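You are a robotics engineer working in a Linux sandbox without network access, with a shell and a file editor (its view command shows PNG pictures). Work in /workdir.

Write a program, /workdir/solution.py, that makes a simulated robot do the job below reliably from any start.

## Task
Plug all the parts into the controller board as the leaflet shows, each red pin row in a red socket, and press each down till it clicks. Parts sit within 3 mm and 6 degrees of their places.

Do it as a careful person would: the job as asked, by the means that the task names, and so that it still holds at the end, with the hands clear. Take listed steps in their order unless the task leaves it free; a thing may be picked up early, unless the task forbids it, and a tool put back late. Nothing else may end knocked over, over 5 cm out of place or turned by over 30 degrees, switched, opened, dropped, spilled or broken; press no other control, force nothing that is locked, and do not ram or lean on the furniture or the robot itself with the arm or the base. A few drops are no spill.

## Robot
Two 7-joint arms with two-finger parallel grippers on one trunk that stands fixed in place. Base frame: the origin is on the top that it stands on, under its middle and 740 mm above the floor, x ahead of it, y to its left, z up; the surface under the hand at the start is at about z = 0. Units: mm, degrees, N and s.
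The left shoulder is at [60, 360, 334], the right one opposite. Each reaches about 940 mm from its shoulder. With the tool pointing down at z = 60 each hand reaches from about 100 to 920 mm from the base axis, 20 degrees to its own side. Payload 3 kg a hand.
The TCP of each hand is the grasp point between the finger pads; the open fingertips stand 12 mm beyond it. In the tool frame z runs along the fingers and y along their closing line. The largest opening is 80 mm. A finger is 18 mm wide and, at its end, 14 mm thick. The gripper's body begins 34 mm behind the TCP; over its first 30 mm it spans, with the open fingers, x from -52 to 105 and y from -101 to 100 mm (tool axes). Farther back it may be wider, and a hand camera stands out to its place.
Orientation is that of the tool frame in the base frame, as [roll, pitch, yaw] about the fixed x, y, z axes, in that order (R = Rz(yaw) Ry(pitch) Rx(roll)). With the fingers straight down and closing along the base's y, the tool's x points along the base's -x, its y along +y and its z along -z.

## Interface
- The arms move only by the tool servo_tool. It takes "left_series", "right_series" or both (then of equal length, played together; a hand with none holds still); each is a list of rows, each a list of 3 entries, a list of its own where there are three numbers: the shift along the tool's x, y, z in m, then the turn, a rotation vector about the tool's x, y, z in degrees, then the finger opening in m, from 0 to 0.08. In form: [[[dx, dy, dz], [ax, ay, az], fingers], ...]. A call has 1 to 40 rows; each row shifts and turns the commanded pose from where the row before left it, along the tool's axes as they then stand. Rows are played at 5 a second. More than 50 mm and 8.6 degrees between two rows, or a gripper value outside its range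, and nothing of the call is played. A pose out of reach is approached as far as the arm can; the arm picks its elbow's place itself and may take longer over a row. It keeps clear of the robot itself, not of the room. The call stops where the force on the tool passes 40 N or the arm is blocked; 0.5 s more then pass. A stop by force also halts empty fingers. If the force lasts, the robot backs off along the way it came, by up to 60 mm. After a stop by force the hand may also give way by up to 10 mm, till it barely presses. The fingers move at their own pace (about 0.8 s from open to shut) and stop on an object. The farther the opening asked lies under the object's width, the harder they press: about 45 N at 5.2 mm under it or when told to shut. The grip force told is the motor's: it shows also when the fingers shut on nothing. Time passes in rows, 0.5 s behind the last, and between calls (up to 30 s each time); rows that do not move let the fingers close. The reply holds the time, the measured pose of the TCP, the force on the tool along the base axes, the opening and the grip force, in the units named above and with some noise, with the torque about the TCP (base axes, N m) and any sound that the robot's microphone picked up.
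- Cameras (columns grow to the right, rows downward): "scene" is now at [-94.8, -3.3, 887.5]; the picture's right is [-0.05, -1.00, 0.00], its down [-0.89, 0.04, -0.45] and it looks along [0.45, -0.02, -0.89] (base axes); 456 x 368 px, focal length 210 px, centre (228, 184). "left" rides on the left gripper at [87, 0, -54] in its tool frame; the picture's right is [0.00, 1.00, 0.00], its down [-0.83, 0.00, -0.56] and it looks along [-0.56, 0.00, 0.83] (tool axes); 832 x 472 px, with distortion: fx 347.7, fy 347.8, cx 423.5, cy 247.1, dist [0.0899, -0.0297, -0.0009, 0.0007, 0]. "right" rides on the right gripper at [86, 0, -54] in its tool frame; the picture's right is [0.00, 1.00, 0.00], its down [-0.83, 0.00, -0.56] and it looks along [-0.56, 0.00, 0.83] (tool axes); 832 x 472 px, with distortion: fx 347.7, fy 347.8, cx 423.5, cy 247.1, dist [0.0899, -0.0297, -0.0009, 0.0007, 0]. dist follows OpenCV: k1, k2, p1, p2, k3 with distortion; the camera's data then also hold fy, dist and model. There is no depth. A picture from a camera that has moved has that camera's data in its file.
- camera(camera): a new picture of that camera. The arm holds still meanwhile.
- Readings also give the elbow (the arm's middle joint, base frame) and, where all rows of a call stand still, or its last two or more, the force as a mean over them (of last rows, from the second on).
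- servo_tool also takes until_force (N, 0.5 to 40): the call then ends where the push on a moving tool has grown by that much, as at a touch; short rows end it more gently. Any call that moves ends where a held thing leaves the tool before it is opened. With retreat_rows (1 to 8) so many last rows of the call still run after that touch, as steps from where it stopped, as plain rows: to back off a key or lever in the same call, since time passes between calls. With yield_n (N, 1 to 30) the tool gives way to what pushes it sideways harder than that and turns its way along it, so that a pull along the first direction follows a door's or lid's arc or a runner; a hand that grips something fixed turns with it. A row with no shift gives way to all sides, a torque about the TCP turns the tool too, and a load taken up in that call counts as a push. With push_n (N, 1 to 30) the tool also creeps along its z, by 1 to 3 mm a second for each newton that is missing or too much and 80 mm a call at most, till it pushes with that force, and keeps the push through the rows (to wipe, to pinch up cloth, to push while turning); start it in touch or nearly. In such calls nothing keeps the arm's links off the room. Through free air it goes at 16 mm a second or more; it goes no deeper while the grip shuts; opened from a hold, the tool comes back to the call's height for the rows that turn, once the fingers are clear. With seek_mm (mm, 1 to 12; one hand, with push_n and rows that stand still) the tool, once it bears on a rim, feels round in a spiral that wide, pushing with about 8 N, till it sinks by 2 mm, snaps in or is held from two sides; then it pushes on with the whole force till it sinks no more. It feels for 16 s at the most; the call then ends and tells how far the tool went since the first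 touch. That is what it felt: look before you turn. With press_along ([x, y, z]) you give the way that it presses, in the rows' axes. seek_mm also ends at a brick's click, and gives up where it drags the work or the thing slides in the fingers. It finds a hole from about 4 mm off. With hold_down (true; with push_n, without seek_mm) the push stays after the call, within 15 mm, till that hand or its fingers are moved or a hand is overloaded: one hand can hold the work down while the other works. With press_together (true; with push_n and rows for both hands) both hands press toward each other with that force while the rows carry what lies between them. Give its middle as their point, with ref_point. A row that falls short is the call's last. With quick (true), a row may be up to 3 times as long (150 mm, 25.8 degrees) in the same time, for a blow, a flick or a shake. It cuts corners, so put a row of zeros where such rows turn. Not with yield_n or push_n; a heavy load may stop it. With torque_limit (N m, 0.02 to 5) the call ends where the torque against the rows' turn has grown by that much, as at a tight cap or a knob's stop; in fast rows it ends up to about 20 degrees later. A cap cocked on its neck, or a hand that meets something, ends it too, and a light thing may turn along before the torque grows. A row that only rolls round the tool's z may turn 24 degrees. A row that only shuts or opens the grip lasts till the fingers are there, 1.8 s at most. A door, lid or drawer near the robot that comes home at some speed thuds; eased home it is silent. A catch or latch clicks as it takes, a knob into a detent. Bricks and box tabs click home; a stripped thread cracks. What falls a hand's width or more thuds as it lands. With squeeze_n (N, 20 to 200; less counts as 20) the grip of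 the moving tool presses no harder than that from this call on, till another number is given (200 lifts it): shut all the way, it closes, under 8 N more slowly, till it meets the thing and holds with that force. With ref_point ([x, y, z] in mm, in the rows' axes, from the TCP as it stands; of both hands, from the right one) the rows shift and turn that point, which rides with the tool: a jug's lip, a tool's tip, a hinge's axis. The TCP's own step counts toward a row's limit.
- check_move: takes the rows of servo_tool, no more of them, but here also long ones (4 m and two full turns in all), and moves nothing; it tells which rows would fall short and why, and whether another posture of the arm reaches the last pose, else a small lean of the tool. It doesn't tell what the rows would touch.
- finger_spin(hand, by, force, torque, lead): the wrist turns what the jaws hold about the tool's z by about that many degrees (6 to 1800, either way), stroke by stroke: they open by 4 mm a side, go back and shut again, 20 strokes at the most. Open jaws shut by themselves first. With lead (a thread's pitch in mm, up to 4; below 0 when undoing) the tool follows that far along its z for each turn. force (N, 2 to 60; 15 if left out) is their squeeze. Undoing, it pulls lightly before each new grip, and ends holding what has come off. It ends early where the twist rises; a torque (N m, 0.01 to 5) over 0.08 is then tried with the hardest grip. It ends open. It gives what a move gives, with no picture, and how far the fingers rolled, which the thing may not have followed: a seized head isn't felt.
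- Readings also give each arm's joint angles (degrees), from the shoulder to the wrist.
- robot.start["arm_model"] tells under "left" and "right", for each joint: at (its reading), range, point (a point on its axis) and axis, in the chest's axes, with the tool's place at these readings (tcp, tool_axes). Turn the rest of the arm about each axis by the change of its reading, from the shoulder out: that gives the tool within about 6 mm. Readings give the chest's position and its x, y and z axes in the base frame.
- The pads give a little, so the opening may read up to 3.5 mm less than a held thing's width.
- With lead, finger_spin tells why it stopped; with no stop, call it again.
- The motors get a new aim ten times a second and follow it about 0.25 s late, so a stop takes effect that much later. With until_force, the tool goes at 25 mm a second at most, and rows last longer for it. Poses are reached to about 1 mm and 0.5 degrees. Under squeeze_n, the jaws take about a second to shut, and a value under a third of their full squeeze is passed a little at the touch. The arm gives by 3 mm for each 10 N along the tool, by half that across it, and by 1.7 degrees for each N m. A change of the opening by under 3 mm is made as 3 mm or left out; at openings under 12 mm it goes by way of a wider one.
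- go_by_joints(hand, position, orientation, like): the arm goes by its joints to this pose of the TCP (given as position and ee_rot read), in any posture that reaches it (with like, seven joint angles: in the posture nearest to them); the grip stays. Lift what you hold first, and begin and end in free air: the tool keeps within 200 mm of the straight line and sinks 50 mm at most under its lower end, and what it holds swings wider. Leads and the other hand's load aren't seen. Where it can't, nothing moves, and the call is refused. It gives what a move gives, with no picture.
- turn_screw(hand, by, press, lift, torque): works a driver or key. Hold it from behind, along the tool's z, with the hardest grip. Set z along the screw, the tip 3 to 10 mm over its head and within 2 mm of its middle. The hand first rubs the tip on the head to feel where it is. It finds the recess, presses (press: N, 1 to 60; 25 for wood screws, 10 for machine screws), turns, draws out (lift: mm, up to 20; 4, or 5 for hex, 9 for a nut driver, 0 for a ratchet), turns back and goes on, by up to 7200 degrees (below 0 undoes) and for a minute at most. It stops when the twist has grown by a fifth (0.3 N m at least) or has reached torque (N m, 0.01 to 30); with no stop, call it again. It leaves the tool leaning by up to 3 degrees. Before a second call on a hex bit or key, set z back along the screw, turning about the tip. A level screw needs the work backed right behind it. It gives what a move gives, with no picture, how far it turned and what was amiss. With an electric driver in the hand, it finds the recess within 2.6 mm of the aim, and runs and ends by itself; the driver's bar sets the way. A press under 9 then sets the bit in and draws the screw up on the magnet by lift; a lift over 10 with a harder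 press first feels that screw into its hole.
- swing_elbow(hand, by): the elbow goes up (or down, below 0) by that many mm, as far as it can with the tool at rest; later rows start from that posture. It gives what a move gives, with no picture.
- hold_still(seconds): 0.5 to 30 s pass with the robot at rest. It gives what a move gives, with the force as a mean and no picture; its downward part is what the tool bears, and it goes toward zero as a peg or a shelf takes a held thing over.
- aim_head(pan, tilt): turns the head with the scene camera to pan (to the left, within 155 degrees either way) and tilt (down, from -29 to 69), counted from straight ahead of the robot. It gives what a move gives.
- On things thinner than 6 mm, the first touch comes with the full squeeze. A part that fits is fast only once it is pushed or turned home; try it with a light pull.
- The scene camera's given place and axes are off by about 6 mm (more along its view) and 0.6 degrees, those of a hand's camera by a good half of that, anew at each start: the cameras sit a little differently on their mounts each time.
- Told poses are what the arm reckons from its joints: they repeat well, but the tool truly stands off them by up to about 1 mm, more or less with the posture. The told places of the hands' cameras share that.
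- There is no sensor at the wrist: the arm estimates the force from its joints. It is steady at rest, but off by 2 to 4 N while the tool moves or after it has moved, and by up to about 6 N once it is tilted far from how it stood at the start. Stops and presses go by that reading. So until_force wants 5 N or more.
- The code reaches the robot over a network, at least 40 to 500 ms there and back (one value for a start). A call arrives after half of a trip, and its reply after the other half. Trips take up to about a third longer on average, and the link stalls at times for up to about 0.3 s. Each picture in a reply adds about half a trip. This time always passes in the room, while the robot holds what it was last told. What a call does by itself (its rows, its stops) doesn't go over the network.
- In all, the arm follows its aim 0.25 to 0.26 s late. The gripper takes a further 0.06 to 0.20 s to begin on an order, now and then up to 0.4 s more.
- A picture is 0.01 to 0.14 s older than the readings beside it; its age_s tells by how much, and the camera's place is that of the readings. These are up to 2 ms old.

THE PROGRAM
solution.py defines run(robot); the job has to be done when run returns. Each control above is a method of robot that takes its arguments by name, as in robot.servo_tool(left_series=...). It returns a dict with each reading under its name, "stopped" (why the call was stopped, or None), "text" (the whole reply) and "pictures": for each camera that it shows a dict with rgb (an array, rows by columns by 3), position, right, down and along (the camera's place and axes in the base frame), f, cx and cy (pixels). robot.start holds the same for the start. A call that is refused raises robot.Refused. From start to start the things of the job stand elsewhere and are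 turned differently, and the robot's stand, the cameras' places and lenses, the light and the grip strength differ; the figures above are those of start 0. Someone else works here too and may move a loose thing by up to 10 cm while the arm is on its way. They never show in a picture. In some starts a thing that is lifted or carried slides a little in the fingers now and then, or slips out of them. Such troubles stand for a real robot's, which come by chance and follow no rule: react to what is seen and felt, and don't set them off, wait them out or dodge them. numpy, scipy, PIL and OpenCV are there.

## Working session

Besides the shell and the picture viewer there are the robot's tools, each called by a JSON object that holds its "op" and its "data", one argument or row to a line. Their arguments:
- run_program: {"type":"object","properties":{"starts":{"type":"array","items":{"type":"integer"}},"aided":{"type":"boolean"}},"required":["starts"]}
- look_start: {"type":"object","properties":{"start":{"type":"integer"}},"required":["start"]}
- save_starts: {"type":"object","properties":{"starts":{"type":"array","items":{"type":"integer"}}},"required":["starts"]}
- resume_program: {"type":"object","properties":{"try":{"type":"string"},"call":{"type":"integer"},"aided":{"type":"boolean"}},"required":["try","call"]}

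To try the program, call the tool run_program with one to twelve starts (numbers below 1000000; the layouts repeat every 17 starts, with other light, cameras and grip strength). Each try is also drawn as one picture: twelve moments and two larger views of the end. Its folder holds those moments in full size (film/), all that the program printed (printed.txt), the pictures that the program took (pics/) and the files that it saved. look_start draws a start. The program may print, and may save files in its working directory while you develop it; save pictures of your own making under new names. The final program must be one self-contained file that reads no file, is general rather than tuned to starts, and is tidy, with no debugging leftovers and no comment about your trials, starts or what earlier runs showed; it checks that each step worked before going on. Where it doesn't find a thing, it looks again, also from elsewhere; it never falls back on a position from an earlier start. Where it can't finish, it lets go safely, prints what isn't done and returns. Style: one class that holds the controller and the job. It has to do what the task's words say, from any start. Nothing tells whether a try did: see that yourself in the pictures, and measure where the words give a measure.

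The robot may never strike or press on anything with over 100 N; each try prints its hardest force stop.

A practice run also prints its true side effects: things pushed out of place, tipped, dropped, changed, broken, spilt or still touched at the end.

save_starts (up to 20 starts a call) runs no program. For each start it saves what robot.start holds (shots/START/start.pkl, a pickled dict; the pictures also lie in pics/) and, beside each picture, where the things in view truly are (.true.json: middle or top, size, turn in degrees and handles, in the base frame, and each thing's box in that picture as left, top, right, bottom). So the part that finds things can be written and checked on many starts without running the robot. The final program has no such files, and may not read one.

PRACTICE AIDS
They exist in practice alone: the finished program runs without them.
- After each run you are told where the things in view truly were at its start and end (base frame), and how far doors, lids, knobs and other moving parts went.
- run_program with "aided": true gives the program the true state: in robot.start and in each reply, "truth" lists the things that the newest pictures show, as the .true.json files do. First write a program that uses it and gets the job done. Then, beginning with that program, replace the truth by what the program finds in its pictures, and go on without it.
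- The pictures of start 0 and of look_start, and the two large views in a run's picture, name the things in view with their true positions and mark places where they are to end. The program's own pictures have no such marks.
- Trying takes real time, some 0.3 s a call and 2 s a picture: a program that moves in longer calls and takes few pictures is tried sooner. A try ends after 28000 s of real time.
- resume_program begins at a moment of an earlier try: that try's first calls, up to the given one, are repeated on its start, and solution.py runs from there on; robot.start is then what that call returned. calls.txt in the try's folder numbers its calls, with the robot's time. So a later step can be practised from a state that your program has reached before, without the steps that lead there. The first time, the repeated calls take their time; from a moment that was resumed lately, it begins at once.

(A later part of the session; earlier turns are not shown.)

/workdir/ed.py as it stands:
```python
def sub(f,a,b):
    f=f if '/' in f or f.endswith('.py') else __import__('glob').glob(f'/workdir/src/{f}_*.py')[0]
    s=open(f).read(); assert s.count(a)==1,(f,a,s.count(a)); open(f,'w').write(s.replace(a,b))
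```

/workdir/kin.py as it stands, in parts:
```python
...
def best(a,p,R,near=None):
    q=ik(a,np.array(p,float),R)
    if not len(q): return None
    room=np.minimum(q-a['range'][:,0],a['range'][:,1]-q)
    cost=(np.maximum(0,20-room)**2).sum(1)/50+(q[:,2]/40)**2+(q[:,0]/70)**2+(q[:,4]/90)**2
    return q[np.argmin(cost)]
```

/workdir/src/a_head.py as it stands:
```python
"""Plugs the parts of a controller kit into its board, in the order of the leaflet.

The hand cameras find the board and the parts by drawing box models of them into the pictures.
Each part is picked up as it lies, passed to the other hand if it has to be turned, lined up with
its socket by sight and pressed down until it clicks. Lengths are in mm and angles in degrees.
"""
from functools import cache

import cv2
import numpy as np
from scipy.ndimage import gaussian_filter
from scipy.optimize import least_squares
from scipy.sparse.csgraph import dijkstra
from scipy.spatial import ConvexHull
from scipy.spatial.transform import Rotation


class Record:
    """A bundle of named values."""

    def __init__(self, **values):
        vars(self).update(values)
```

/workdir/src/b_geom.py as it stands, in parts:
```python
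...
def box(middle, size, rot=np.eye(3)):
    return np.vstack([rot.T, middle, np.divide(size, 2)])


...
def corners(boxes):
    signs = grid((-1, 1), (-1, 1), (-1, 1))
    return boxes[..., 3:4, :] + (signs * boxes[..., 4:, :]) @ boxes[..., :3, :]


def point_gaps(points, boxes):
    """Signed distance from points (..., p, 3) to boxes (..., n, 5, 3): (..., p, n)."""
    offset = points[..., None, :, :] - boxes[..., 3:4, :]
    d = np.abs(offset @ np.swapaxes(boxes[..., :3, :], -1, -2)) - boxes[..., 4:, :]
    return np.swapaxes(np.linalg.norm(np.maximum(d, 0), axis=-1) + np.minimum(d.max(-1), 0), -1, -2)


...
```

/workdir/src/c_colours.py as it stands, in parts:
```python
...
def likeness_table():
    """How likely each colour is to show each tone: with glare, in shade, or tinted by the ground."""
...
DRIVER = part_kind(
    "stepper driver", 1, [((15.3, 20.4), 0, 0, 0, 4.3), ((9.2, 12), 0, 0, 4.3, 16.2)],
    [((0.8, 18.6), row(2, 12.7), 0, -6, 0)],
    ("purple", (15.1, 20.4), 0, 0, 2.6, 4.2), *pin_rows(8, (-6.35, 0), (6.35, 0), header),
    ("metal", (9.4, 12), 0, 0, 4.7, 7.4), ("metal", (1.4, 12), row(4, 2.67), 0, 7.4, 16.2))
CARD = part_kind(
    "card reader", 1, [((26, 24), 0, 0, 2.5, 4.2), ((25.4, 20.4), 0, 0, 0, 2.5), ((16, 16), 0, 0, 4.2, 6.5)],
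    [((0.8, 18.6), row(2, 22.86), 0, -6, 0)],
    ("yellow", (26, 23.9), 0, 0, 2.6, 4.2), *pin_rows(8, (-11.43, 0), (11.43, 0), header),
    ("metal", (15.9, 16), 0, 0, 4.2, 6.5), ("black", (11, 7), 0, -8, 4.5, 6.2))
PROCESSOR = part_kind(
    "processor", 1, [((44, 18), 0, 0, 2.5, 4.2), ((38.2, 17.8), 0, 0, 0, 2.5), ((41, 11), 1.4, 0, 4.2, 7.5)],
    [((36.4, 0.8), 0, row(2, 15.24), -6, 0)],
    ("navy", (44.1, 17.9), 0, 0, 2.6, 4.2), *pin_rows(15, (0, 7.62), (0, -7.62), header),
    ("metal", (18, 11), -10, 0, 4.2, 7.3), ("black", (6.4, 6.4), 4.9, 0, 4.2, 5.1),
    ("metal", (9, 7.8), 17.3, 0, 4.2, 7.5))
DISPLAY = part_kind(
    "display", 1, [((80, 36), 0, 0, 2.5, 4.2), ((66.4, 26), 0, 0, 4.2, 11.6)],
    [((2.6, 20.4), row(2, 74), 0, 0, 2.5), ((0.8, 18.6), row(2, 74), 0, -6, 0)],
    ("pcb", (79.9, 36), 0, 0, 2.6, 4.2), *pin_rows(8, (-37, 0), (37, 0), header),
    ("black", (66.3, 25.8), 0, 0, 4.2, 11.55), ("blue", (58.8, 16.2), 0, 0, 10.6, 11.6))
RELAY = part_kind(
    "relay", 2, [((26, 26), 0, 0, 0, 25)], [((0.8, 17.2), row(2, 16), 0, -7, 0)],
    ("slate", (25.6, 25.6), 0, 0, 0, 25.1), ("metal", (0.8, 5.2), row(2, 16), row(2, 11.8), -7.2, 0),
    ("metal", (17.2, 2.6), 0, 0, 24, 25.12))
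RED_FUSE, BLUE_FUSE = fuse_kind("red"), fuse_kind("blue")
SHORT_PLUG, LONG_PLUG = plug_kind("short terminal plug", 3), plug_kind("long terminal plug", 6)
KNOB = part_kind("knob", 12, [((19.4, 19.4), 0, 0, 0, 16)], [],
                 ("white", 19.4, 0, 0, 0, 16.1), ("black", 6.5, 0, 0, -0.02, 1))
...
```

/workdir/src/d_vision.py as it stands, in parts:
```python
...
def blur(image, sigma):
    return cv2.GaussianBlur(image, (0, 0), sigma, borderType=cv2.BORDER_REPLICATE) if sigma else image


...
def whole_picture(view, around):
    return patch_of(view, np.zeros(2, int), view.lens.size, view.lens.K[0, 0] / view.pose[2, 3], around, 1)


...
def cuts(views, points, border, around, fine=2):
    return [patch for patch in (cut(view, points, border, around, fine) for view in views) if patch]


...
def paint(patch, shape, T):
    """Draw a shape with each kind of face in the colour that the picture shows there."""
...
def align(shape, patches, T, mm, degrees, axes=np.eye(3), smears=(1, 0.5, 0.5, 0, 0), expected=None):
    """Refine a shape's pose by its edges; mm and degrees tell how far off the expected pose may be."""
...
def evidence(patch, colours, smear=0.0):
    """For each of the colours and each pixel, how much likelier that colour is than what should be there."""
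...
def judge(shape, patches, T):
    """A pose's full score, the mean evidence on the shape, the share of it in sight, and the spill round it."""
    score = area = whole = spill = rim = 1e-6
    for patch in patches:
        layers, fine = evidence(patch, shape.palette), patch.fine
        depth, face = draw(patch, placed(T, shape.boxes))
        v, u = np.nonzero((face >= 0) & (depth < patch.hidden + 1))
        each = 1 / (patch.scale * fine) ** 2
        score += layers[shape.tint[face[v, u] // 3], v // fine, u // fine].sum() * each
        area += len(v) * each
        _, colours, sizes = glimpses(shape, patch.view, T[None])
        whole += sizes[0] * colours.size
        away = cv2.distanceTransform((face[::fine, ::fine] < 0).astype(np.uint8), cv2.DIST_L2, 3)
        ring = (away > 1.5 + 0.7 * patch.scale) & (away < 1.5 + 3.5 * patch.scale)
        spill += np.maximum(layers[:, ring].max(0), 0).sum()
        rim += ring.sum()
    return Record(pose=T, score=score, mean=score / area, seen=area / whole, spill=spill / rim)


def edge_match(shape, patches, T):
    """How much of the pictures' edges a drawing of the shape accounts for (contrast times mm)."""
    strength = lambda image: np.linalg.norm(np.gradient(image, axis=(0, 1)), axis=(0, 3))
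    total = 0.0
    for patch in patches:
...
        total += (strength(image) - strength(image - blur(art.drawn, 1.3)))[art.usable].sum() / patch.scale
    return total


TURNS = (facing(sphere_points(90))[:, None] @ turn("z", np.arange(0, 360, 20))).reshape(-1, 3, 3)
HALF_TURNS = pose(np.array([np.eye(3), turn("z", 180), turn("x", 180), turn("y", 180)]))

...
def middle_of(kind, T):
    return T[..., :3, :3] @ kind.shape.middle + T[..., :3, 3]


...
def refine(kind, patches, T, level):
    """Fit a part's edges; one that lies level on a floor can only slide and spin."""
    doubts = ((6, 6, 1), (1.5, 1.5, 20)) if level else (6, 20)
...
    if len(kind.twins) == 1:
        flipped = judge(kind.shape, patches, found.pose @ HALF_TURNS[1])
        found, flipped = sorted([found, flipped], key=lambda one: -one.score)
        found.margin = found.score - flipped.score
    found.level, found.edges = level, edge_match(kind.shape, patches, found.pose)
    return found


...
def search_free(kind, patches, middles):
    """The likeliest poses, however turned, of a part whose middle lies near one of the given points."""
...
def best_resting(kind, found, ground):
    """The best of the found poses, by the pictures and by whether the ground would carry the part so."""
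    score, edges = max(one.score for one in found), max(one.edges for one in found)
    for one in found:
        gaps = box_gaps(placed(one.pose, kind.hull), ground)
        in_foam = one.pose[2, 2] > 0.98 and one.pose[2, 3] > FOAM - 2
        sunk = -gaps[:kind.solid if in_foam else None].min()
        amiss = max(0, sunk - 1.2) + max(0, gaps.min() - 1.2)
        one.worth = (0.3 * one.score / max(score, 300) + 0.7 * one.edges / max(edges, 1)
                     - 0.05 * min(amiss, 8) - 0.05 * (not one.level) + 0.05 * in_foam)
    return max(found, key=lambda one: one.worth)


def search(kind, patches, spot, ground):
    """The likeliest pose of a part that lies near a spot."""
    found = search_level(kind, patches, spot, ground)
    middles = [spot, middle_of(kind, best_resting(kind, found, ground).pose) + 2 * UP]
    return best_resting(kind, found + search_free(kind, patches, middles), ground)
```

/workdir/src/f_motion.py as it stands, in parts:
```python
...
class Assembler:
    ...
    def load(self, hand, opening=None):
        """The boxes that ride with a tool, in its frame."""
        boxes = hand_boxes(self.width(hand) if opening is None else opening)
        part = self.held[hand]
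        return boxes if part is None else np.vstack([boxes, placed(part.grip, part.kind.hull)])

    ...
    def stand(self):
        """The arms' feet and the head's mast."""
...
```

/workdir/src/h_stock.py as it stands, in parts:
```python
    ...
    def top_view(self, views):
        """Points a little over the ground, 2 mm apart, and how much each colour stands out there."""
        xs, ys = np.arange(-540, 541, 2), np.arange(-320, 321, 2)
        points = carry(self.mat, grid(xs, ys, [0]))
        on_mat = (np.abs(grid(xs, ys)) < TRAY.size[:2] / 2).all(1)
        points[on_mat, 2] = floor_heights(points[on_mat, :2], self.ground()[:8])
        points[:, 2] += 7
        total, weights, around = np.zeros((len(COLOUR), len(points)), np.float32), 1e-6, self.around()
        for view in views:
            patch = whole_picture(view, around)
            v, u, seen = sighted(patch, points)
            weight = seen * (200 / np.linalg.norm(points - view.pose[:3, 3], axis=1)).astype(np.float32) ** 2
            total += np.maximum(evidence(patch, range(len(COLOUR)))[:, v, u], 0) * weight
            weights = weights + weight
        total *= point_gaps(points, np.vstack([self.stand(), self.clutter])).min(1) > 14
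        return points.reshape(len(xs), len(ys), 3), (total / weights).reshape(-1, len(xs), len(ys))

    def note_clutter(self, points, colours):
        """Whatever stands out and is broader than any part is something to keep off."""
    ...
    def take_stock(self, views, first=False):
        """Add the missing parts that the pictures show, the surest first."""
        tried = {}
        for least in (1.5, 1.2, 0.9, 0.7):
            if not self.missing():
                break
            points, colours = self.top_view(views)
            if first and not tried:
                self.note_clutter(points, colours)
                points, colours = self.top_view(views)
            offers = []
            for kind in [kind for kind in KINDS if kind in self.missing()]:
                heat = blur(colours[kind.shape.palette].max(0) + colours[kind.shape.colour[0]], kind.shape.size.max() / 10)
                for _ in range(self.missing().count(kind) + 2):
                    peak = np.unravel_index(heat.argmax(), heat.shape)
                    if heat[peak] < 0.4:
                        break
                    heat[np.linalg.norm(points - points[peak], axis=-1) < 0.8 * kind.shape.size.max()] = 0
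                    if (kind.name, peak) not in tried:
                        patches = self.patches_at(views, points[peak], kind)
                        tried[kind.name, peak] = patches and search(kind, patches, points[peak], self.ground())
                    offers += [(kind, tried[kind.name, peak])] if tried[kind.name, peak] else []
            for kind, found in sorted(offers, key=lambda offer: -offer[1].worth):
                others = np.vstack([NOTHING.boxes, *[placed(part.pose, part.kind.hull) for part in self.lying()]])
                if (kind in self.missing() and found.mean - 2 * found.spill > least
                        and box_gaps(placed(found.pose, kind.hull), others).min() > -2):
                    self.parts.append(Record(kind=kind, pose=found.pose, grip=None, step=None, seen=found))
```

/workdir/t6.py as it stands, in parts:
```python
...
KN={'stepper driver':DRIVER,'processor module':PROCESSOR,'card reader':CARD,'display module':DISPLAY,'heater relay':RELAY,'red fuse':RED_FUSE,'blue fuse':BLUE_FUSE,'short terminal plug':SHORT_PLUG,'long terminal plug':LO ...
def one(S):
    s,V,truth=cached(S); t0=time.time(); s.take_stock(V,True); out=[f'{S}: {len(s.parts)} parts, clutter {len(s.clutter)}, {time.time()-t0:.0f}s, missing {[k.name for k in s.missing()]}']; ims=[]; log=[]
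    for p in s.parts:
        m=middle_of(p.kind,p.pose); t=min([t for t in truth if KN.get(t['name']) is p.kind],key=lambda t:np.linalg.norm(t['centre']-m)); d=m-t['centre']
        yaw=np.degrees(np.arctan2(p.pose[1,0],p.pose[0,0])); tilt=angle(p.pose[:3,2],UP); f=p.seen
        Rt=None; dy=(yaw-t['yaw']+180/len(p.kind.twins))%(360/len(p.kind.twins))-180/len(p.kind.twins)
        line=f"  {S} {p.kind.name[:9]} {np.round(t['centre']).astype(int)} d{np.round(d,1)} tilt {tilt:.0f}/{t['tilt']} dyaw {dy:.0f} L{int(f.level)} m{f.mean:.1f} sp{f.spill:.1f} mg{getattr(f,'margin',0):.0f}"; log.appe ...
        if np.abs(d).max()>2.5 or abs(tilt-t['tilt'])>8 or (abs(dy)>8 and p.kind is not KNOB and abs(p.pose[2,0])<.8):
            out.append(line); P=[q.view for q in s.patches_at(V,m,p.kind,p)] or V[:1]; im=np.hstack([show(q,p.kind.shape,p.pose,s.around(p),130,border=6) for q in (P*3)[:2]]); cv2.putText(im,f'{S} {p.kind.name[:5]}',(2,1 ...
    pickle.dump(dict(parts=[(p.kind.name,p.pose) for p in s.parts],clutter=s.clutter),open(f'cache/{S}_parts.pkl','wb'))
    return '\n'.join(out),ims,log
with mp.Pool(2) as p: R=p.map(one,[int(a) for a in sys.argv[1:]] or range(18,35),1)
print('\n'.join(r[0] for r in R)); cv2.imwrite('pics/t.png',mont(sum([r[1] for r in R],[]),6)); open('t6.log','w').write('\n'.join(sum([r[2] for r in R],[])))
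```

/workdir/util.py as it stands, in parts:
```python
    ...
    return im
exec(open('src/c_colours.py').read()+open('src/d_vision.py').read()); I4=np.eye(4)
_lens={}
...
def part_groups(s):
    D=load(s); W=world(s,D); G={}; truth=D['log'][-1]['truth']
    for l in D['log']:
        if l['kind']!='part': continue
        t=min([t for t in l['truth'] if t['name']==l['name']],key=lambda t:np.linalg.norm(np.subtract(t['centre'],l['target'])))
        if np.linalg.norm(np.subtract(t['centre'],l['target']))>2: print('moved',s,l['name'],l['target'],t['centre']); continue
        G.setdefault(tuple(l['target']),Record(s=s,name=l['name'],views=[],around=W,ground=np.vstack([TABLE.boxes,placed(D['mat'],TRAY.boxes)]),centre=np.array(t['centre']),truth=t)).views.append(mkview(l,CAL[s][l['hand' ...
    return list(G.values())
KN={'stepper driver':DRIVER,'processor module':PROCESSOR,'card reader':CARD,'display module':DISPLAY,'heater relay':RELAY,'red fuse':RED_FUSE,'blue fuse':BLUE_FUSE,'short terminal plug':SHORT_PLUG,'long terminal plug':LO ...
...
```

View /workdir/pics/t.png

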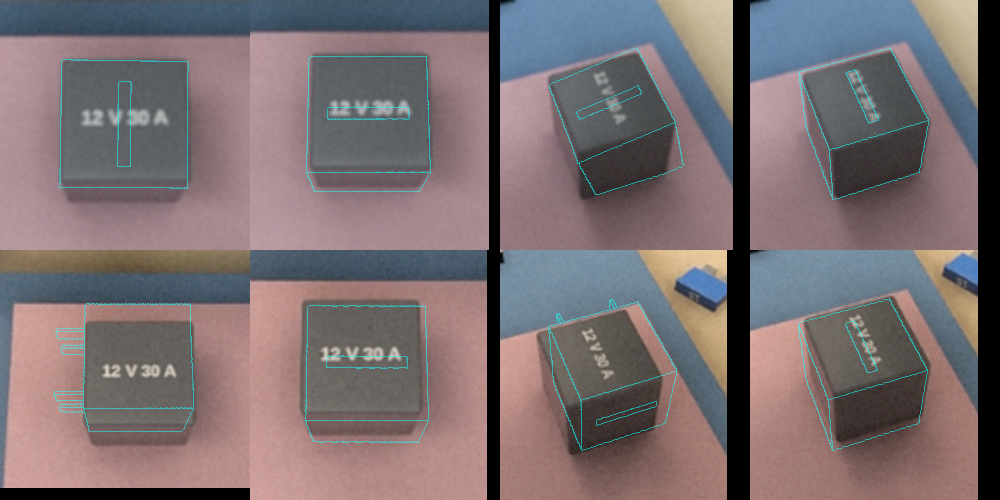

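```bash
cd /workdir && export OMP_NUM_THREADS=1 OPENBLAS_NUM_THREADS=1 && python3 - <<'E'
from ed import sub
sub('d','''    found = judge(kind.shape, patches, align(kind.shape, patches, T, *doubts, smears=(2, 1.5, 1, 1, 0.5, 0.5, 0, 0)))
''','''    smears = np.array([1.8, 1.5, 1.2, 0.8, 0.5, 0.3, 0, 0]) * patches[0].scale
    found = judge(kind.shape, patches, align(kind.shape, patches, T, *doubts, smears=smears))
''')
sub('h','''sorted(offers, key=lambda offer: -offer[1].worth)''','''sorted(offers, key=lambda offer: -offer[1].merit)''')
sub('h','for least in (1.5, 1.2, 0.9, 0.7):','for least in (1.3, 0.9, 0.5, 0.2):')
sub('h','''        total *= point_gaps(points, np.vstack([self.stand(), self.clutter])).min(1) > 14
        return points.reshape(len(xs), len(ys), 3), (total / weights).reshape(-1, len(xs), len(ys))''','''        total *= point_gaps(points, np.vstack([self.stand(), self.clutter])).min(1) > 14
        colours = (total / weights).reshape(-1, len(xs), len(ys))
        thick = cv2.morphologyEx(colours.max(0), cv2.MORPH_OPEN, np.ones((3, 3), np.uint8))
        return points.reshape(len(xs), len(ys), 3), np.minimum(colours, thick)''')
sub('h','''                    offers += [(kind, tried[kind.name, peak])] if tried[kind.name, peak] else []
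''','''                    offers += [(kind, tried[kind.name, peak])] if tried[kind.name, peak] else []
                    LOG.append((least,kind,points[peak],tried[kind.name, peak]))
''')
sub('d','''    return best_resting(kind, found + search_free(kind, patches, middles), ground)''','''    best = best_resting(kind, found + search_free(kind, patches, middles), ground)
    best.merit = (best.score / 60 + best.edges) / len(patches)
    best.n=len(patches)
    return best''')
sub('t6.py',"def one(S):\n","def one(S):\n    global LOG; LOG=[]\n")
sub('t6.py',"    return '\\n'.join(out),ims,log","    pickle.dump(([(l,k.name,p,f and {a:b for a,b in vars(f).items()},f and middle_of(k,f.pose)) for l,k,p,f in LOG],truth),open(f'cache/{S}_offers.pkl','wb'))\n    return '\\n'.join(out),ims,log")
sub('t6.py',"if np.abs(d).max()>2.5 or abs(tilt-t['tilt'])>8 or (abs(dy)>8 and","if np.abs(d).max()>3.5 or abs(tilt-t['tilt'])>12 or (abs(dy)>12 and")
E
(time python3 t6.py) > t6.out 2>&1; cat t6.out
```

```text
Still running in the background as job /tmp/bash_jobs.1000/8fa25031e466 (pid 4864).
```

```bash
cd /workdir && cat t6.out; cat e4.py | head -80; ls runs/009_start0 runs/009_start0/pics | head -60
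```

```text
18: 13 parts, clutter 39, 66s, missing ['stepper driver']
  18 card read [ 475 -230   11] d[ 109.  -281.9    2. ] tilt 144/72 dyaw 170 L0 m2.5 sp1.0 mg72
19: 13 parts, clutter 35, 63s, missing ['card reader']
  19 relay [ 470 -203   19] d[ 0.5  1.3 -1.5] tilt 68/68 dyaw -56 L0 m2.7 sp0.2 mg0
20: 13 parts, clutter 40, 76s, missing ['short terminal plug']
21: 14 parts, clutter 45, 56s, missing []
  21 relay [415 -50  28] d[ 0.1 -1.   1.1] tilt 0/0 dyaw -90 L1 m2.0 sp0.0 mg0
22: 14 parts, clutter 40, 70s, missing []
23: 14 parts, clutter 45, 69s, missing []
  23 short ter [ 314 -360    7] d[-0.7  0.3  3. ] tilt 180/90 dyaw 1 L1 m1.5 sp0.1 mg0
24: 14 parts, clutter 38, 82s, missing []
  24 short ter [ 354 -274   10] d[ 0.2 -0.6 -2.1] tilt 90/59 dyaw -9 L1 m2.2 sp0.2 mg0
25: 14 parts, clutter 46, 72s, missing []
  25 stepper d [452   7  17] d[ 150.5 -203.5   -9.7] tilt 104/105 dyaw 44 L1 m2.0 sp0.4 mg0
26: 12 parts, clutter 47, 90s, missing ['stepper driver', 'stepper driver']
  26 short ter [ 375 -180    7] d[-0.2  0.1  3.5] tilt 180/90 dyaw -4 L1 m1.9 sp0.4 mg0
27: 13 parts, clutter 41, 94s, missing ['card reader']
28: 14 parts, clutter 40, 93s, missing []
  28 stepper d [449  81  17] d[-8.6 37.1 -9.9] tilt 80/105 dyaw 72 L0 m1.9 sp0.4 mg56
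29: 14 parts, clutter 38, 76s, missing []
  29 knob [ 245 -152   27] d[346.7  -1.1 -17.3] tilt 90/0 dyaw -1 L1 m2.6 sp0.6 mg0
30: 14 parts, clutter 42, 63s, missing []
31: 14 parts, clutter 44, 76s, missing []
32: 12 parts, clutter 41, 64s, missing ['card reader', 'stepper driver']
  32 relay [ 481 -102   13] d[-4.2 -2.   2.7] tilt 180/90 dyaw 1 L1 m2.5 sp0.3 mg0
  32 knob [ 245 -152   27] d[209.3 526.9 -35.4] tilt 155/0 dyaw 1 L0 m1.4 sp0.2 mg0
33: 12 parts, clutter 38, 64s, missing ['stepper driver', 'knob']
34: 11 parts, clutter 46, 73s, missing ['card reader', 'short terminal plug', 'stepper driver']
  34 long term [ 198 -121   13] d[ 170.6 -231.4  -16.4] tilt 94/90 dyaw 17 L0 m2.1 sp0.1 mg0

real	10m53.172s
user	19m57.803s
sys	0m37.210s
import pickle,time
def told_pose(p):
    u,_,v=np.linalg.svd(np.array([p['right'],p['down'],p['along']]).T); return pose(u@v,p['position'])
class Dev(Assembler):
    def scenery(s):
        M,L=s.mat,s.leaflet
        return np.vstack([[box((300,0,-50),(1200,3000,100))],placed(M,np.array([box((0,0,22),(610,250,44)),box((472,180,30),(210,130,62)),box((0,560,400),(3000,100,800)),box((-850,0,400),(100,3000,800))])),
            placed(L,np.array([box((0,-27,131),(424,6,300),turn('x',-27))]))])
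    def snap(s,h,**tag):
        r=s.robot.camera(camera=h); p=r['pictures'][h]
        s.log.append(dict(hand=h,pic=p,tool=s.tool(h),width=s.width(h),truth=r.get('truth'),q=s.joints(h),**tag)); return r
    def view(s,h,target,dist,az,el,tol=20,**tag):
        G=grid(az+np.array([-tol,0,tol]),np.unique(np.minimum(el+np.array([0,10]),90)),(-30,0,30),(dist,dist+25))
        Rc=turn('z',G[:,0])@turn('y',G[:,1]-90)@np.array([[0,1,0],[1,0,0],[0,0,-1.]]).T@turn('z',G[:,2])
        T=pose(Rc,np.array(target)-Rc[:,:,2]*G[:,3:])@inverse(s.mount[h])
        q,c=s.postures(h,T,s.load(h),s.scenery(),gap=10)
        c=c+np.abs(G[:,0]-az)/15+(G[:,1]-el)/8+np.abs(G[:,2])/20+(G[:,3]-dist)/10
        k=np.argmin(c)
        if c[k]>16: print('no view',h,target,az,el,c[k]); return
        t=s.reading['time']
        if not s.travel(h,q[k]): print('no way',h,np.round(s.joints(h)),np.round(q[k]),s.reading['stopped']); return
        if np.abs(s.joints(h)-q[k]).max()>5: print('other posture',np.round(q[k]),s.joints(h))
        return s.snap(h,target=target,**tag)

SPEC={'stepper driver':(6,90,9,4.8,[(-79.5,45),(-44,45),(-8.5,45),(27,45)]),
 'card':(6,0,24,.8,[(-13,5.3)]),'processor':(6,0,18,.8,[(-68,5.3)]),'display':(6,0,36,.8,[(-50,-39)]),
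 'heater relay':(7,0,26,9,[(78.5,45)]),'red fuse':(6.5,90,6,1.5,[(23,5)]),'blue fuse':(6.5,90,6,1.5,[(52,5)]),
 'short':(7,0,13,2,[(86.5,5),(86.5,-42.5)]),'long':(7,0,13,2,[(49.5,-42.5)]),'knob':(0,90,19,3,[(11,-42.5)])}
def run(robot):
    s=Dev(robot); s.log=[]; t0=time.time(); out=open('dbg.txt','w')
    def note(*a): print(*a,file=out,flush=True)
    tr=robot.start['truth']; N={t['name']:t for t in tr}
    L=N['controller leaflet']; s.leaflet=pose(turn('z',L['yaw']),L['centre'][:2]+[0])
    c=np.array(N['yellow duster']['centre'])+[-180,472,0] if 'yellow duster' in N else np.array(N['controller board']['centre'])
    s.mat=M=pose(turn('z',-90),[c[0],c[1],0])
    for h in HANDS:
        sd=SIDE[h]; s.fingers(h,0)
        s.view(h,carry(M,(-230*sd,50,10)),250,0,85,kind='survey')
        s.view(h,carry(M,(-230*sd,-50,10)),250,-60*sd,85,kind='survey')
    tr=s.log[-1]['truth']; B=[t for t in tr if t['name']=='controller board'][0]
    s.mat=M=pose(turn('z',B['yaw']),B['centre'][:2]+[0])
    tr=[t for t in tr if max(t.get('size',[999]))<90]
    for t in tr: note(t)

    def st(h,goal):
        r=s.reading; d=(inverse(goal)@s.tool(h)); w=np.degrees(untwist(d)[3:]); F=goal[:3,:3].T@(np.array(r.get(h+'_mean force') or r[h+'_force'])-F0)
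        return f'[{d[0,3]:.1f} {d[1,3]:.1f} {-d[2,3]:.1f} F {F[0]:.0f} {F[1]:.0f} {-F[2]:.0f}]'
    todo=[t for t in tr if t['tilt']<1 and (abs(t['yaw']+90)>20) and t['name'][:4] in('card','step','proc')]
    for t in todo:
        key=[k for k in SPEC if k in t['name']][0]; pin,ax,w,tip,places=SPEC[key]
        h='left' if t['centre'][1]>c[1] else 'right'
        P=pose(turn('z',t['yaw']),t['centre'][:2]+[t['foot_top_z'][0]+pin])
        tests={'card':[(0,24,0,1,200),(0,24,0,0,200),(0,24,0,1,20),(90,26,0,1,200),(0,24,1,0,200),(0,24,-1,0,200)],
               'step':[(90,9,0,1,200),(90,9,0,0,200),(90,9,1.5,0,200),(90,9,-1.5,0,200),(0,12,0,1,200)],'proc':[(0,18,0,1,200),(90,44,0,1,200)]}[t['name'][:4]]
        for ax,w,dy,relax,sq in tests:
            G=np.array([pose(turn('z',ax+a)@DOWN,(0,0,tip+TIP)) for a in (0,180)])
            q1,c1=s.postures(h,shift(z=45)@P@G,s.load(h,w+12),s.scenery()); i=np.argmin(c1)
            if not np.isfinite(c1[i]): continue
            A=P@G[i]@shift(y=dy); s.fingers(h,w+12)
            if not s.travel(h,q1[i]): note('no way'); continue
            s.glide(h,shift(z=10)@A); s.glide(h,A,pace=5); s.settle(h,A); F0=np.array(s.reading[h+'_force'])
            s.fingers(h,0,squeeze_n=sq); line=st(h,A)
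            if relax: s.glide(h,s.tool(h),rest=2); line+=st(h,A)
            B=s.aim[h]; line+=' lift '
            for z in (1,2,3.5,5,8):
                s.glide(h,shift(z=z)@B,pace=3); line+=st(h,A)
                if s.reading[h+'_force'][2]-F0[2]<-9: break
            else: z=99
            if z<99:
                line+=' wiggle '
                for dx,dy_ in ((1.5,0),(-1.5,0),(0,1.5),(0,-1.5)):
                    s.glide(h,shift(z=z)@B@shift(dx,dy_),pace=3); line+=st(h,A)
            note(t['name'][:5],ax,dy,relax,sq,'w',s.width(h),line)
            s.glide(h,B,pace=3,until_force=10); s.fingers(h,w+10); s.glide(h,shift(z=45)@A)
    print(s.reading['time'])ls: cannot access 'runs/009_start0': No such file or directory
ls: cannot access 'runs/009_start0/pics': No such file or directory
```

```bash
cd /workdir && ls runs | tr '\n' ' ' && cat > t16.py <<'E'
import pickle,numpy as np
NM={'stepper driver':'stepper driver','processor module':'processor','card reader':'card reader','display module':'display','heater relay':'relay','menu knob':'knob'}
for S in range(18,35):
    L,truth=pickle.load(open(f'cache/{S}_offers.pkl','rb')); P=pickle.load(open(f'cache/{S}_parts.pkl','rb'))['parts']
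    for t in truth:
        nm=NM.get(t['name'],t['name'])
        if 'controller' in nm or 'duster' in nm: continue
        if any(n==nm and np.linalg.norm(T[:3,3]-t['centre'])<14 for n,T in P): continue
        O={(k[:6],round(f['mean'],1),round(f['spill'],1),round(f['merit']),round(f['edges']/f['n']),f['n'],round(np.linalg.norm(m-t['centre']))) for l,k,p,f,m in L if f and np.linalg.norm(p-t['centre'])<25}
        print(S,nm[:6],t['centre'],t['tilt'],*[' '.join(map(str,o))+';' for o in sorted(O,key=lambda o:-o[3])[:4]])
    print(S,'searches',len({(k,tuple(p)) for l,k,p,f,m in L}),'false:',*{f"{k[:5]} {m.round()} {f['mean']:.1f} {f['spill']:.1f} {f['merit']:.0f} {f['edges']/f['n']:.0f} n{f['n']};" for l,k,p,f,m in L if f and f['mean']-2*f['spill']>.2 and min(np.linalg.norm(m-t['centre']) for t in truth)>30}) if S in(18,25,28,29,32,34) else 0
E
python3 t16.py
```

```text
002_start1 003_start0 004_start0 005_start1 006_start0 006_start13 006_start16 007_start1 008_start0 008_start1 008_start12 008_start13 008_start14 008_start4 008_start8 008_start9 009_start1 009_start12 009_start8 009_start9 010_start12 010_start8 010_start9 011_start17 011_start18 011_start19 011_start20 011_start21 011_start22 011_start23 011_start24 011_start25 012_start26 012_start27 012_start28 012_start29 012_start30 012_start31 012_start32 012_start33 012_start34 18 steppe [411.0, 240.0, 24.0] 0 steppe 0.2 0.1 25 24 3 1;
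18 card r [475.0, -230.0, 11.0] 72 steppe -3.0 2.1 0 0 3 45;
18 searches 45 false: card  [ 584. -512.   13.] 2.5 1.0 37 4 n1;
19 card r [473.0, -326.0, 11.0] 72 card r 0.8 0.3 35 30 3 1;
20 short  [210.0, -276.0, 17.0] 90 short  1.2 0.6 34 24 3 1; short  1.8 0.9 25 12 3 5; short  1.4 1.1 23 15 3 7; long t 0.4 0.6 15 11 3 6;
25 steppe [353.0, 190.0, 24.0] 0 steppe 0.5 0.0 45 42 3 1; knob -2.5 0.3 0 2 3 16;
25 searches 42 false: stepp [ 602. -197.    7.] 2.0 0.4 9 3 n1;
26 steppe [439.0, 261.0, 17.0] 105 steppe 1.2 0.5 63 53 3 2; knob 1.0 1.0 18 9 3 4; relay 0.2 0.5 3 1 3 12; long t -1.6 0.8 0 0 3 47;
26 steppe [191.0, 461.0, 9.0] 109 steppe 0.0 0.3 23 22 2 4;
27 card r [387.0, -270.0, 11.0] 26 card r 0.8 1.2 23 19 3 4; steppe 0.0 1.0 18 18 3 4; card r 0.8 1.1 14 12 3 10; card r 0.9 1.2 11 8 3 10;
28 steppe [411.0, 140.0, 24.0] 0 steppe 0.2 0.1 35 34 3 1;
28 searches 57 false: stepp [440. 118.   7.] 1.9 0.4 7 6 n3;
29 knob [245.0, -152.0, 27.0] 0 knob 1.1 0.0 33 22 3 2; steppe 0.8 0.2 14 7 3 4; proces 0.4 0.4 11 8 3 9; relay 1.1 0.4 7 3 3 26;
29 searches 47 false: knob [ 592. -153.   10.] 2.6 0.6 14 3 n1; knob [ 588. -153.   10.] 2.6 0.8 14 2 n1;
32 steppe [450.0, 379.0, 7.0] 105 steppe 0.5 0.0 49 45 2 1; card r 0.3 0.7 24 22 2 2; card r 0.2 0.1 22 21 2 10; knob 1.4 0.2 7 4 2 17;
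32 card r [459.0, -256.0, 11.0] 26 card r 0.6 0.6 32 28 3 2; steppe 0.2 1.1 20 19 3 11; card r 0.2 1.1 14 14 3 10;
32 knob [245.0, -152.0, 27.0] 0 steppe 0.4 0.2 8 5 3 2;
32 searches 49 false:
33 steppe [411.0, 295.0, 24.0] 0 steppe 0.1 0.0 31 30 2 1; knob -1.1 0.0 -2 6 2 6;
33 knob [245.0, -152.0, 27.0] 0 knob 0.2 0.0 20 18 3 2; steppe 0.2 0.1 7 6 3 3;
34 long t [198.0, -121.0, 13.0] 90 long t 1.9 0.3 77 49 2 1; short  2.4 1.3 31 11 2 6; short  2.2 1.2 25 7 3 8; short  1.9 1.0 23 8 3 9;
34 steppe [411.0, 295.0, 24.0] 0 steppe 0.2 0.0 27 26 3 1;
34 card r [467.0, -239.0, 11.0] 26 card r 0.6 0.8 15 11 3 4; card r 0.3 0.9 15 13 3 7; steppe -0.4 0.9 10 13 3 7; steppe -1.4 0.3 8 8 3 29;
34 short  [365.0, -353.0, 7.0] 90 long t 2.1 0.1 30 17 2 11; short  1.4 0.0 29 19 2 3;
34 searches 51 false:
```

```bash
cd /workdir && export OMP_NUM_THREADS=1 OPENBLAS_NUM_THREADS=1 && python3 - <<'E'
from ed import sub
s=open('src/d_vision.py').read(); a=s.index('def edge_match'); b=s.index('TURNS = (facing')
s=s[:a]+'''def edge_match(shape, patches, T):
    """How much of the pictures' edges a drawing of the shape accounts for: in contrast times mm, and as a share."""
    strength = lambda image: np.linalg.norm(np.gradient(image, axis=(0, 1)), axis=(0, 3))
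    before = after = 1e-6
    for patch in patches:
        art, image = paint(patch, shape, T), blur(patch.image, 1.3)
        before += strength(image)[art.usable].sum() / patch.scale
        after += strength(image - blur(art.drawn, 1.3))[art.usable].sum() / patch.scale
    return (before - after) / len(patches), 1 - after / before


'''+s[b:]; open('src/d_vision.py','w').write(s)
sub('d','found.level, found.edges = level, edge_match','found.level, (found.edges, found.share) = level, edge_match')
sub('d','''    best = best_resting(kind, found + search_free(kind, patches, middles), ground)
    best.merit = (best.score / 60 + best.edges) / len(patches)
    best.n=len(patches)
    return best''','''    return best_resting(kind, found + search_free(kind, patches, middles), ground)''')
sub('d','return Record(pose=T, score=score, mean','return Record(pose=T, score=score / len(patches), mean')
sub('d','max(score, 300)','max(score, 100)')
sub('h','-offer[1].merit','-offer[1].edges - offer[1].score / 60')
sub('h','for least in (1.3, 0.9, 0.5, 0.2):','for least in (22, 14, 9):')
sub('h','found.mean - 2 * found.spill > least','found.edges > least and found.mean > found.spill - 0.4')
sub('h','count(kind) + 2','count(kind) + 1 + (least < 22)')
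E
cat > t17.py <<'E'
from util import *
import multiprocessing as mp
likeness_table(); cv2.setNumThreads(1)
X={DRIVER:(CARD,KNOB),CARD:(DRIVER,),PROCESSOR:(DRIVER,BLUE_FUSE),SHORT_PLUG:(LONG_PLUG,),LONG_PLUG:(SHORT_PLUG,),KNOB:(DRIVER,RELAY),RELAY:(KNOB,DRIVER),DISPLAY:(BLUE_FUSE,),RED_FUSE:(DRIVER,),BLUE_FUSE:(PROCESSOR,)}
def one(s):
    out=[]
    for i,g in enumerate(part_groups(s)):
        k0=KN[g.name]
        for v in g.views: evidence(whole_picture(v,g.around),[0])
        for k,c,tag in [(k0,g.centre,'right')]+[(k,g.centre,'on '+k0.name[:6]) for k in X[k0][i%2:][:1]]+[(k0,g.centre+[40,30,0],'empty')]*(i%3==0):
            p=cuts(g.views[:2],corners(box(c,[.8*np.linalg.norm(k.shape.size)]*3)),3,g.around)
            if p: f=search(k,p,c,g.ground); out.append((k.name[:6],tag,f.mean,f.spill,f.edges,f.share,np.linalg.norm(middle_of(k,f.pose)-g.centre)))
    return out
with mp.Pool(2) as pool: R=sum(pool.map(one,(0,1,4,8,9,12,13,14),1),[])
for key in sorted({r[:2] for r in R},key=lambda k:k[::-1]):
    A=np.array([r[2:] for r in R if r[:2]==key]); print(*key,len(A),*[f'{n} {a:.2f}..{b:.2f}' for n,a,b in zip(('m','sp','e','sh','d'),A.min(0),A.max(0))])
E
time python3 t17.py
```

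```text
moved 9 stepper driver [191.0, 461.0, 9.0] [151.0, 508.0, 9.0]
knob empty 2 m -3.00..-3.00 sp 0.14..0.34 e 0.44..0.58 sh 0.63..0.75 d 57.76..69.31
long t empty 1 m 1.00..1.00 sp 0.36..0.36 e 0.00..0.00 sh 0.00..0.00 d 72.66..72.66
red fu empty 2 m -3.00..2.52 sp 0.00..0.74 e 0.05..2.39 sh 0.45..0.51 d 63.32..72.40
relay empty 2 m 1.39..1.63 sp 0.07..1.11 e 4.03..6.81 sh 0.16..0.28 d 11.73..86.47
short  empty 3 m -2.92..1.00 sp 0.10..0.69 e 0.00..3.62 sh 0.00..0.71 d 67.93..77.56
steppe empty 10 m -3.00..1.00 sp 0.00..1.57 e -0.17..5.04 sh -0.01..0.78 d 34.54..81.35
proces on blue f 3 m -3.00..0.02 sp 0.00..0.62 e 0.00..6.38 sh 0.13..0.62 d 12.96..53.30
steppe on card r 1 m 1.59..1.59 sp 0.69..0.69 e 21.51..21.51 sh 0.45..0.45 d 1.43..1.43
blue f on displa 1 m 0.63..0.63 sp 0.48..0.48 e 7.93..7.93 sh 0.56..0.56 d 5.24..5.24
steppe on knob 2 m 0.95..1.11 sp 0.05..0.27 e 3.66..3.68 sh 0.19..0.21 d 2.04..7.15
short  on long t 1 m 1.90..1.90 sp 1.36..1.36 e 9.65..9.65 sh 0.39..0.39 d 5.93..5.93
blue f on proces 2 m 0.72..0.83 sp 0.79..0.92 e 5.51..9.45 sh 0.11..0.19 d 4.61..10.29
steppe on red fu 4 m 0.65..1.15 sp 0.35..0.82 e 6.69..9.36 sh 0.19..0.48 d 7.40..11.51
knob on relay 2 m -0.22..3.00 sp 1.22..1.75 e 0.60..4.01 sh 0.08..0.31 d 10.49..32.56
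steppe on relay 2 m 0.10..2.04 sp 0.87..2.30 e 2.24..4.85 sh 0.21..0.24 d 8.12..10.44
long t on short  4 m 1.95..2.27 sp 0.08..0.25 e 5.55..11.21 sh 0.18..0.33 d 1.78..10.52
card r on steppe 10 m -3.00..1.00 sp 0.17..0.63 e 0.00..21.11 sh 0.00..0.85 d 4.39..35.15
knob on steppe 4 m -1.13..3.00 sp 0.10..1.43 e -2.42..5.04 sh -0.10..0.28 d 4.21..22.65
blue f right 3 m 2.29..2.68 sp 0.00..0.06 e 12.79..25.23 sh 0.50..0.74 d 1.11..2.35
card r right 2 m 1.92..2.37 sp 0.01..0.24 e 36.06..45.71 sh 0.53..0.58 d 0.66..1.78
displa right 5 m 2.23..2.44 sp 0.00..0.20 e 79.41..126.14 sh 0.27..0.60 d 0.86..2.21
knob right 2 m 1.90..2.03 sp 0.00..0.00 e 13.21..14.35 sh 0.56..0.57 d 0.97..1.03
long t right 4 m 1.93..2.47 sp 0.00..0.10 e 28.40..44.87 sh 0.57..0.67 d 0.96..2.06
proces right 2 m 2.07..2.10 sp 0.00..0.00 e 77.86..78.68 sh 0.54..0.58 d 1.46..1.62
red fu right 6 m 2.40..2.86 sp 0.00..0.14 e 26.65..43.35 sh 0.66..0.80 d 0.43..1.72
relay right 4 m 1.92..2.83 sp 0.00..0.07 e 18.21..32.55 sh 0.32..0.49 d 0.59..6.74
short  right 9 m 2.15..2.74 sp 0.00..0.12 e 13.79..29.11 sh 0.57..0.75 d 0.53..2.59
steppe right 14 m 0.68..2.31 sp 0.00..0.66 e 27.33..47.30 sh 0.52..0.76 d 0.43..2.48
real	1m19.268s
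user	2m28.662s
sys	0m0.387s
```

```bash
cd /workdir && for d in runs/009_*; do echo $d; ls $d | tr '\n' ' '; grep -i -A6 'knob' $d/dbg.txt | cut -c1-330 | tail -9; done | head -60; sed -n 30,87p e3.py | cut -c1-260
```

```text
runs/009_start1
calls.txt dbg.txt film film.png log.pkl pics printed.txt solution.py menu knob right [8.1 9.1] [2.2 2.1]
  down t=145.6 d=[-0.9 -0.4 -0.3] F=[0.5, -0.4, 1.8] w=31.1 g=0.1 stop=None []
  shut t=146.6 d=[-0.9 -0.5 -0.3] F=[0.5, -0.5, 2.0] w=19.0 g=44.1 stop=None []
  lift t=148.2 d=[ 0.   0.  11.6] F=[-0.8, 0.8, 1.3] w=19.0 g=44.2 stop=None []
  over t=156.5 d=[-0.4  0.  15.7] F=[0.1, -0.4, 2.3] w=19.0 g=43.9 stop=None []
  touch t=158.3 d=[-0.9  0.1 11.3] F=[1.5, 0.3, 1.9] w=19.0 g=44.0 stop=stopped in row 5 (right hand): the force on the tool changed by as much as was asked; the commanded pose now lies on the row's line, as far along as the tool got ["stopped in row 5 (right hand): the force on the tool changed by as much as was asked; the comm
  seek t=175.0 d=[-1.9 -0.2  1.4] F=[1.9, 0.6, 5.2] w=19.0 g=44.2 stop=stopped in row 10 (right hand): it sank and bears again, or is held from two sides; the commanded pose is now the measured one ['the right tool went since the first touch: [-0.4, 0.7, -9.9]', 'stopped in row 10 (right hand): it sank and bears again, or is hel
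--
  -> {'name': 'menu knob', 'centre': [291.0, 30.0, 41.0], 'size': [20.0, 19.0, 16.0], 'yaw': -99.0, 'tilt': 0, 'foot_top_z': [33.0, 49.0]} [290.5  29.   31. ]
runs/009_start12
calls.txt dbg.txt film film.png log.pkl pics printed.txt solution.py menu knob right [8.3 8.9] [2.3 1.9]
  down t=314.7 d=[0.1 0.8 0.1] F=[0.3, 2.2, -1.0] w=31.0 g=0.0 stop=None ['stops so far: 2, the hardest at 47 N']
  shut t=315.9 d=[0.1 0.8 0.1] F=[0.5, 2.1, -0.8] w=19.1 g=40.1 stop=None ['stops so far: 2, the hardest at 47 N']
  lift t=317.9 d=[ 0.1  0.  12.1] F=[0.1, 1.8, -2.2] w=19.1 g=40.2 stop=None ['stops so far: 2, the hardest at 47 N']
  over t=328.3 d=[-0.3  0.  16.8] F=[0.9, -0.2, -0.3] w=19.1 g=40.0 stop=None ['stops so far: 2, the hardest at 47 N']
  touch t=330.9 d=[-0.1 -0.1 11.8] F=[-0.3, 0.1, 1.4] w=19.1 g=40.6 stop=stopped in row 6 (right hand): the force on the tool changed by as much as was asked; the commanded pose now lies on the row's line, as far along as the tool got ['stops so far: 2, the hardest at 47 N', "stopped in row 6 (right hand): the force on the tool 
  seek t=340.6 d=[-3.3  1.4  8.1] F=[0.1, 2.0, 2.2] w=19.1 g=40.1 stop=stopped in row 10 (right hand): it sank and bears again, or is held from two sides; the commanded pose is now the measured one ['the right tool went since the first touch: [1.4, 3.2, -4.0]', 'stops so far: 2, the hardest at 47 N', 'stopped in row 10 (right ha
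--
  -> {'name': 'menu knob', 'centre': [291.0, 30.0, 41.0], 'size': [20.0, 19.0, 16.0], 'yaw': -90.0, 'tilt': 0, 'foot_top_z': [33.0, 49.0]} [290.5  29.   31. ]
runs/009_start8
calls.txt dbg.txt film film.png log.pkl pics printed.txt solution.py   lift t=21.9 d=[ 0.   0.2 13. ] F=[-1.7, 1.0, 1.0] w=8.0 g=28.3 stop=None []
  over t=30.2 d=[-0.6  0.2 10.8] F=[0.1, 0.7, 1.1] w=8.0 g=27.9 stop=None []
  touch t=32.3 d=[-0.4  0.4  7.9] F=[1.2, 0.7, 2.6] w=8.0 g=28.0 stop=stopped in row 4 (left hand): the force on the tool changed by as much as was asked; the commanded pose now lies on the row's line, as far along as the tool got ["stopped in row 4 (left hand): the force on the tool changed by as much as was asked; the commande
--
menu knob right [11.8  9.4] [3.2 4.7]
  down t=219.1 d=[-0.2  0.  -0.1] F=[1.2, -0.6, 0.2] w=31.1 g=0.1 stop=None []
  shut t=220.3 d=[-0.2  0.   0.1] F=[0.5, -0.1, -0.1] w=19.2 g=28.0 stop=None []
  lift t=222.0 d=[ 0.1 -0.2 12.2] F=[-0.5, 0.1, -0.3] w=19.2 g=28.0 stop=None []
no way 2
runs/009_start9
calls.txt dbg.txt film film.png log.pkl pics printed.txt solution.py menu knob right [3.1 3.2] [2.4 1.9]
  down t=177.4 d=[0.1 0.1 0.1] F=[-0.3, 0.2, -0.2] w=30.2 g=0.0 stop=None []
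  shut t=179.0 d=[0.1 0.1 0. ] F=[-0.5, 0.1, -0.6] w=19.1 g=35.2 stop=None []
  lift t=180.7 d=[ 0.1  0.  11.8] F=[-0.3, 0.9, -1.5] w=19.1 g=35.5 stop=None []
  over t=189.5 d=[-0.2 -0.2 15.8] F=[0.3, -0.4, -0.6] w=19.1 g=34.9 stop=None []
  touch t=191.9 d=[-0.4 -0.4 11.4] F=[0.5, -0.3, 0.6] w=19.1 g=34.9 stop=stopped in row 6 (right hand): the force on the tool changed by as much as was asked; the commanded pose now lies on the row's line, as far along as the tool got ["stopped in row 6 (right hand): the force on the tool changed by as much as was asked; the com
  seek t=196.8 d=[-0.6  1.4  0.3] F=[-1.4, 1.9, 0.4] w=19.1 g=35.4 stop=stopped in row 10 (right hand): it sank and bears again, or is held from two sides; the commanded pose is now the measured one ['the right tool went since the first touch: [1.5, -0.3, -11.0]', 'heard: snap', 'stopped in row 10 (right hand): it sank and bears
--
  -> {'name': 'menu knob', 'centre': [288.0, 129.0, 40.0], 'size': [20.0, 19.0, 16.0], 'yaw': -90.0, 'tilt': 0, 'foot_top_z': [32.0, 48.0]} [290.5 129.   31. ]
    s=Dev(robot); s.log=[]; t0=time.time(); out=open('dbg.txt','w')
    def note(*a): print(*a,file=out,flush=True)
    tr=robot.start['truth']; N={t['name']:t for t in tr}
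    L=N['controller leaflet']; s.leaflet=pose(turn('z',L['yaw']),L['centre'][:2]+[0])
    c=np.array(N['yellow duster']['centre'])+[-180,472,0] if 'yellow duster' in N else np.array(N['controller board']['centre'])
    s.mat=M=pose(turn('z',-90),[c[0],c[1],0])
    for h in HANDS:
        sd=SIDE[h]; s.fingers(h,0)
        s.view(h,carry(M,(-230*sd,50,10)),250,0,85,kind='survey')
        s.view(h,carry(M,(-230*sd,-50,10)),250,-60*sd,85,kind='survey')
    tr=s.log[-1]['truth']; B=[t for t in tr if t['name']=='controller board'][0]
    s.mat=M=pose(turn('z',B['yaw']),B['centre'][:2]+[0])
    tr=[t for t in tr if max(t.get('size',[999]))<90]
    for t in tr: note(t)
    k=int(robot.start['left_position'][0]*10+robot.start['right_position'][1]*10)
    off=np.array(OFF)
    def rep(tag,h,goal):
        r=s.reading; d=(inverse(M)@s.tool(h))[:3,3]-(inverse(M)@goal)[:3,3]
        txt=[l for l in r['text'].split('\n') if not l.startswith(('left_','right_','chest','head','time','left j','right j','truth'))]
        note(f'  {tag} t={r["time"]:.1f} d={np.round(d,1)} F={r[h+"_force"]} w={s.width(h)} g={r[h+"_grasp_force"]} stop={r["stopped"]} {txt}'[:600])
    for key,(pin,ax,w,tip,places) in SPEC.items():
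        for t in tr:
            if key not in t['name'] or t['tilt']>1: continue
            h='left' if t['centre'][1]>c[1] else 'right'
            P=pose(turn('z',t['yaw']),t['centre'][:2]+[t['foot_top_z'][0]+pin])
            xy=places.pop(0); S=M@shift(xy[0],xy[1],30.5 if key!='knob' else 31)
            G=np.array([pose(turn('z',ax+a)@DOWN,(0,0,tip+TIP)) for a in (0,180)])
            q1,c1=s.postures(h,shift(z=70)@P@G,s.load(h,w+12),s.scenery())
            q2,c2=s.postures(h,shift(z=50)@S@G,s.load(h,w+12),s.scenery())
            i=np.argmin(c1+c2); note(t['name'],h,np.round(c1,1),np.round(c2,1))
            if not np.isfinite(c1[i]+c2[i]): continue
            G=G[i]; s.fingers(h,w+12)
            if not s.travel(h,q1[i]): note('no way'); continue
            s.glide(h,shift(z=25)@P@G); s.snap(h,kind='pre',name=t['name'],P=P)
            s.glide(h,P@G,pace=8); s.settle(h,P@G); rep('down',h,P@G)
            s.fingers(h,0); rep('shut',h,P@G)
            s.glide(h,shift(z=12)@P@G,pace=3); rep('lift',h,P@G)
            s.glide(h,shift(z=70)@P@G); s.snap(h,kind='held',name=t['name'],G=G)
            q2,c2=s.postures(h,(shift(z=50)@S@G)[None],s.load(h),s.scenery())
            if not s.travel(h,q2[0]): note('no way 2'); continue
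            A=M@shift(*off)@inverse(M)@S@G
            s.glide(h,shift(z=16 if key=='knob' else 11)@A); s.settle(h,shift(z=16 if key=='knob' else 11)@A); s.snap(h,kind='over',name=t['name'],G=G,S=S); rep('over',h,S@G)
            s.glide(h,shift(z=-3)@A,pace=1.5,until_force=6); rep('touch',h,S@G)
            s.snap(h,kind='touch',name=t['name'],G=G,S=S)
            d=(s.tool(h)-S@G)[2,3]
            if d>4.5:
                s.glide(h,rest=10,push_n=25,seek_mm=3); rep('seek',h,S@G)
            for n in (12,20,30):
                s.glide(h,rest=6,push_n=n); rep(f'push{n}',h,S@G)
                if 'click' in s.reading['text']: break
            s.snap(h,kind='pushed',name=t['name'],G=G,S=S)
            s.fingers(h,w+7); rep('open',h,S@G)
            s.glide(h,shift(z=50)@s.tool(h)); r=s.snap(h,kind='after',name=t['name'],G=G,S=S)
            for u in r['truth']:
                if u['name']==t['name'] and np.linalg.norm(np.array(u['centre'][:2])-S[:2,3])<20: note('  ->',u,np.round(S[:3,3],1))
    print(len(s.log),s.reading['time'],time.time()-t0)
    pickle.dump(dict(log=s.log,mat=M,leaflet=s.leaflet,start=robot.start),open('log.pkl','wb'))
OFF=(0,0,0)
```

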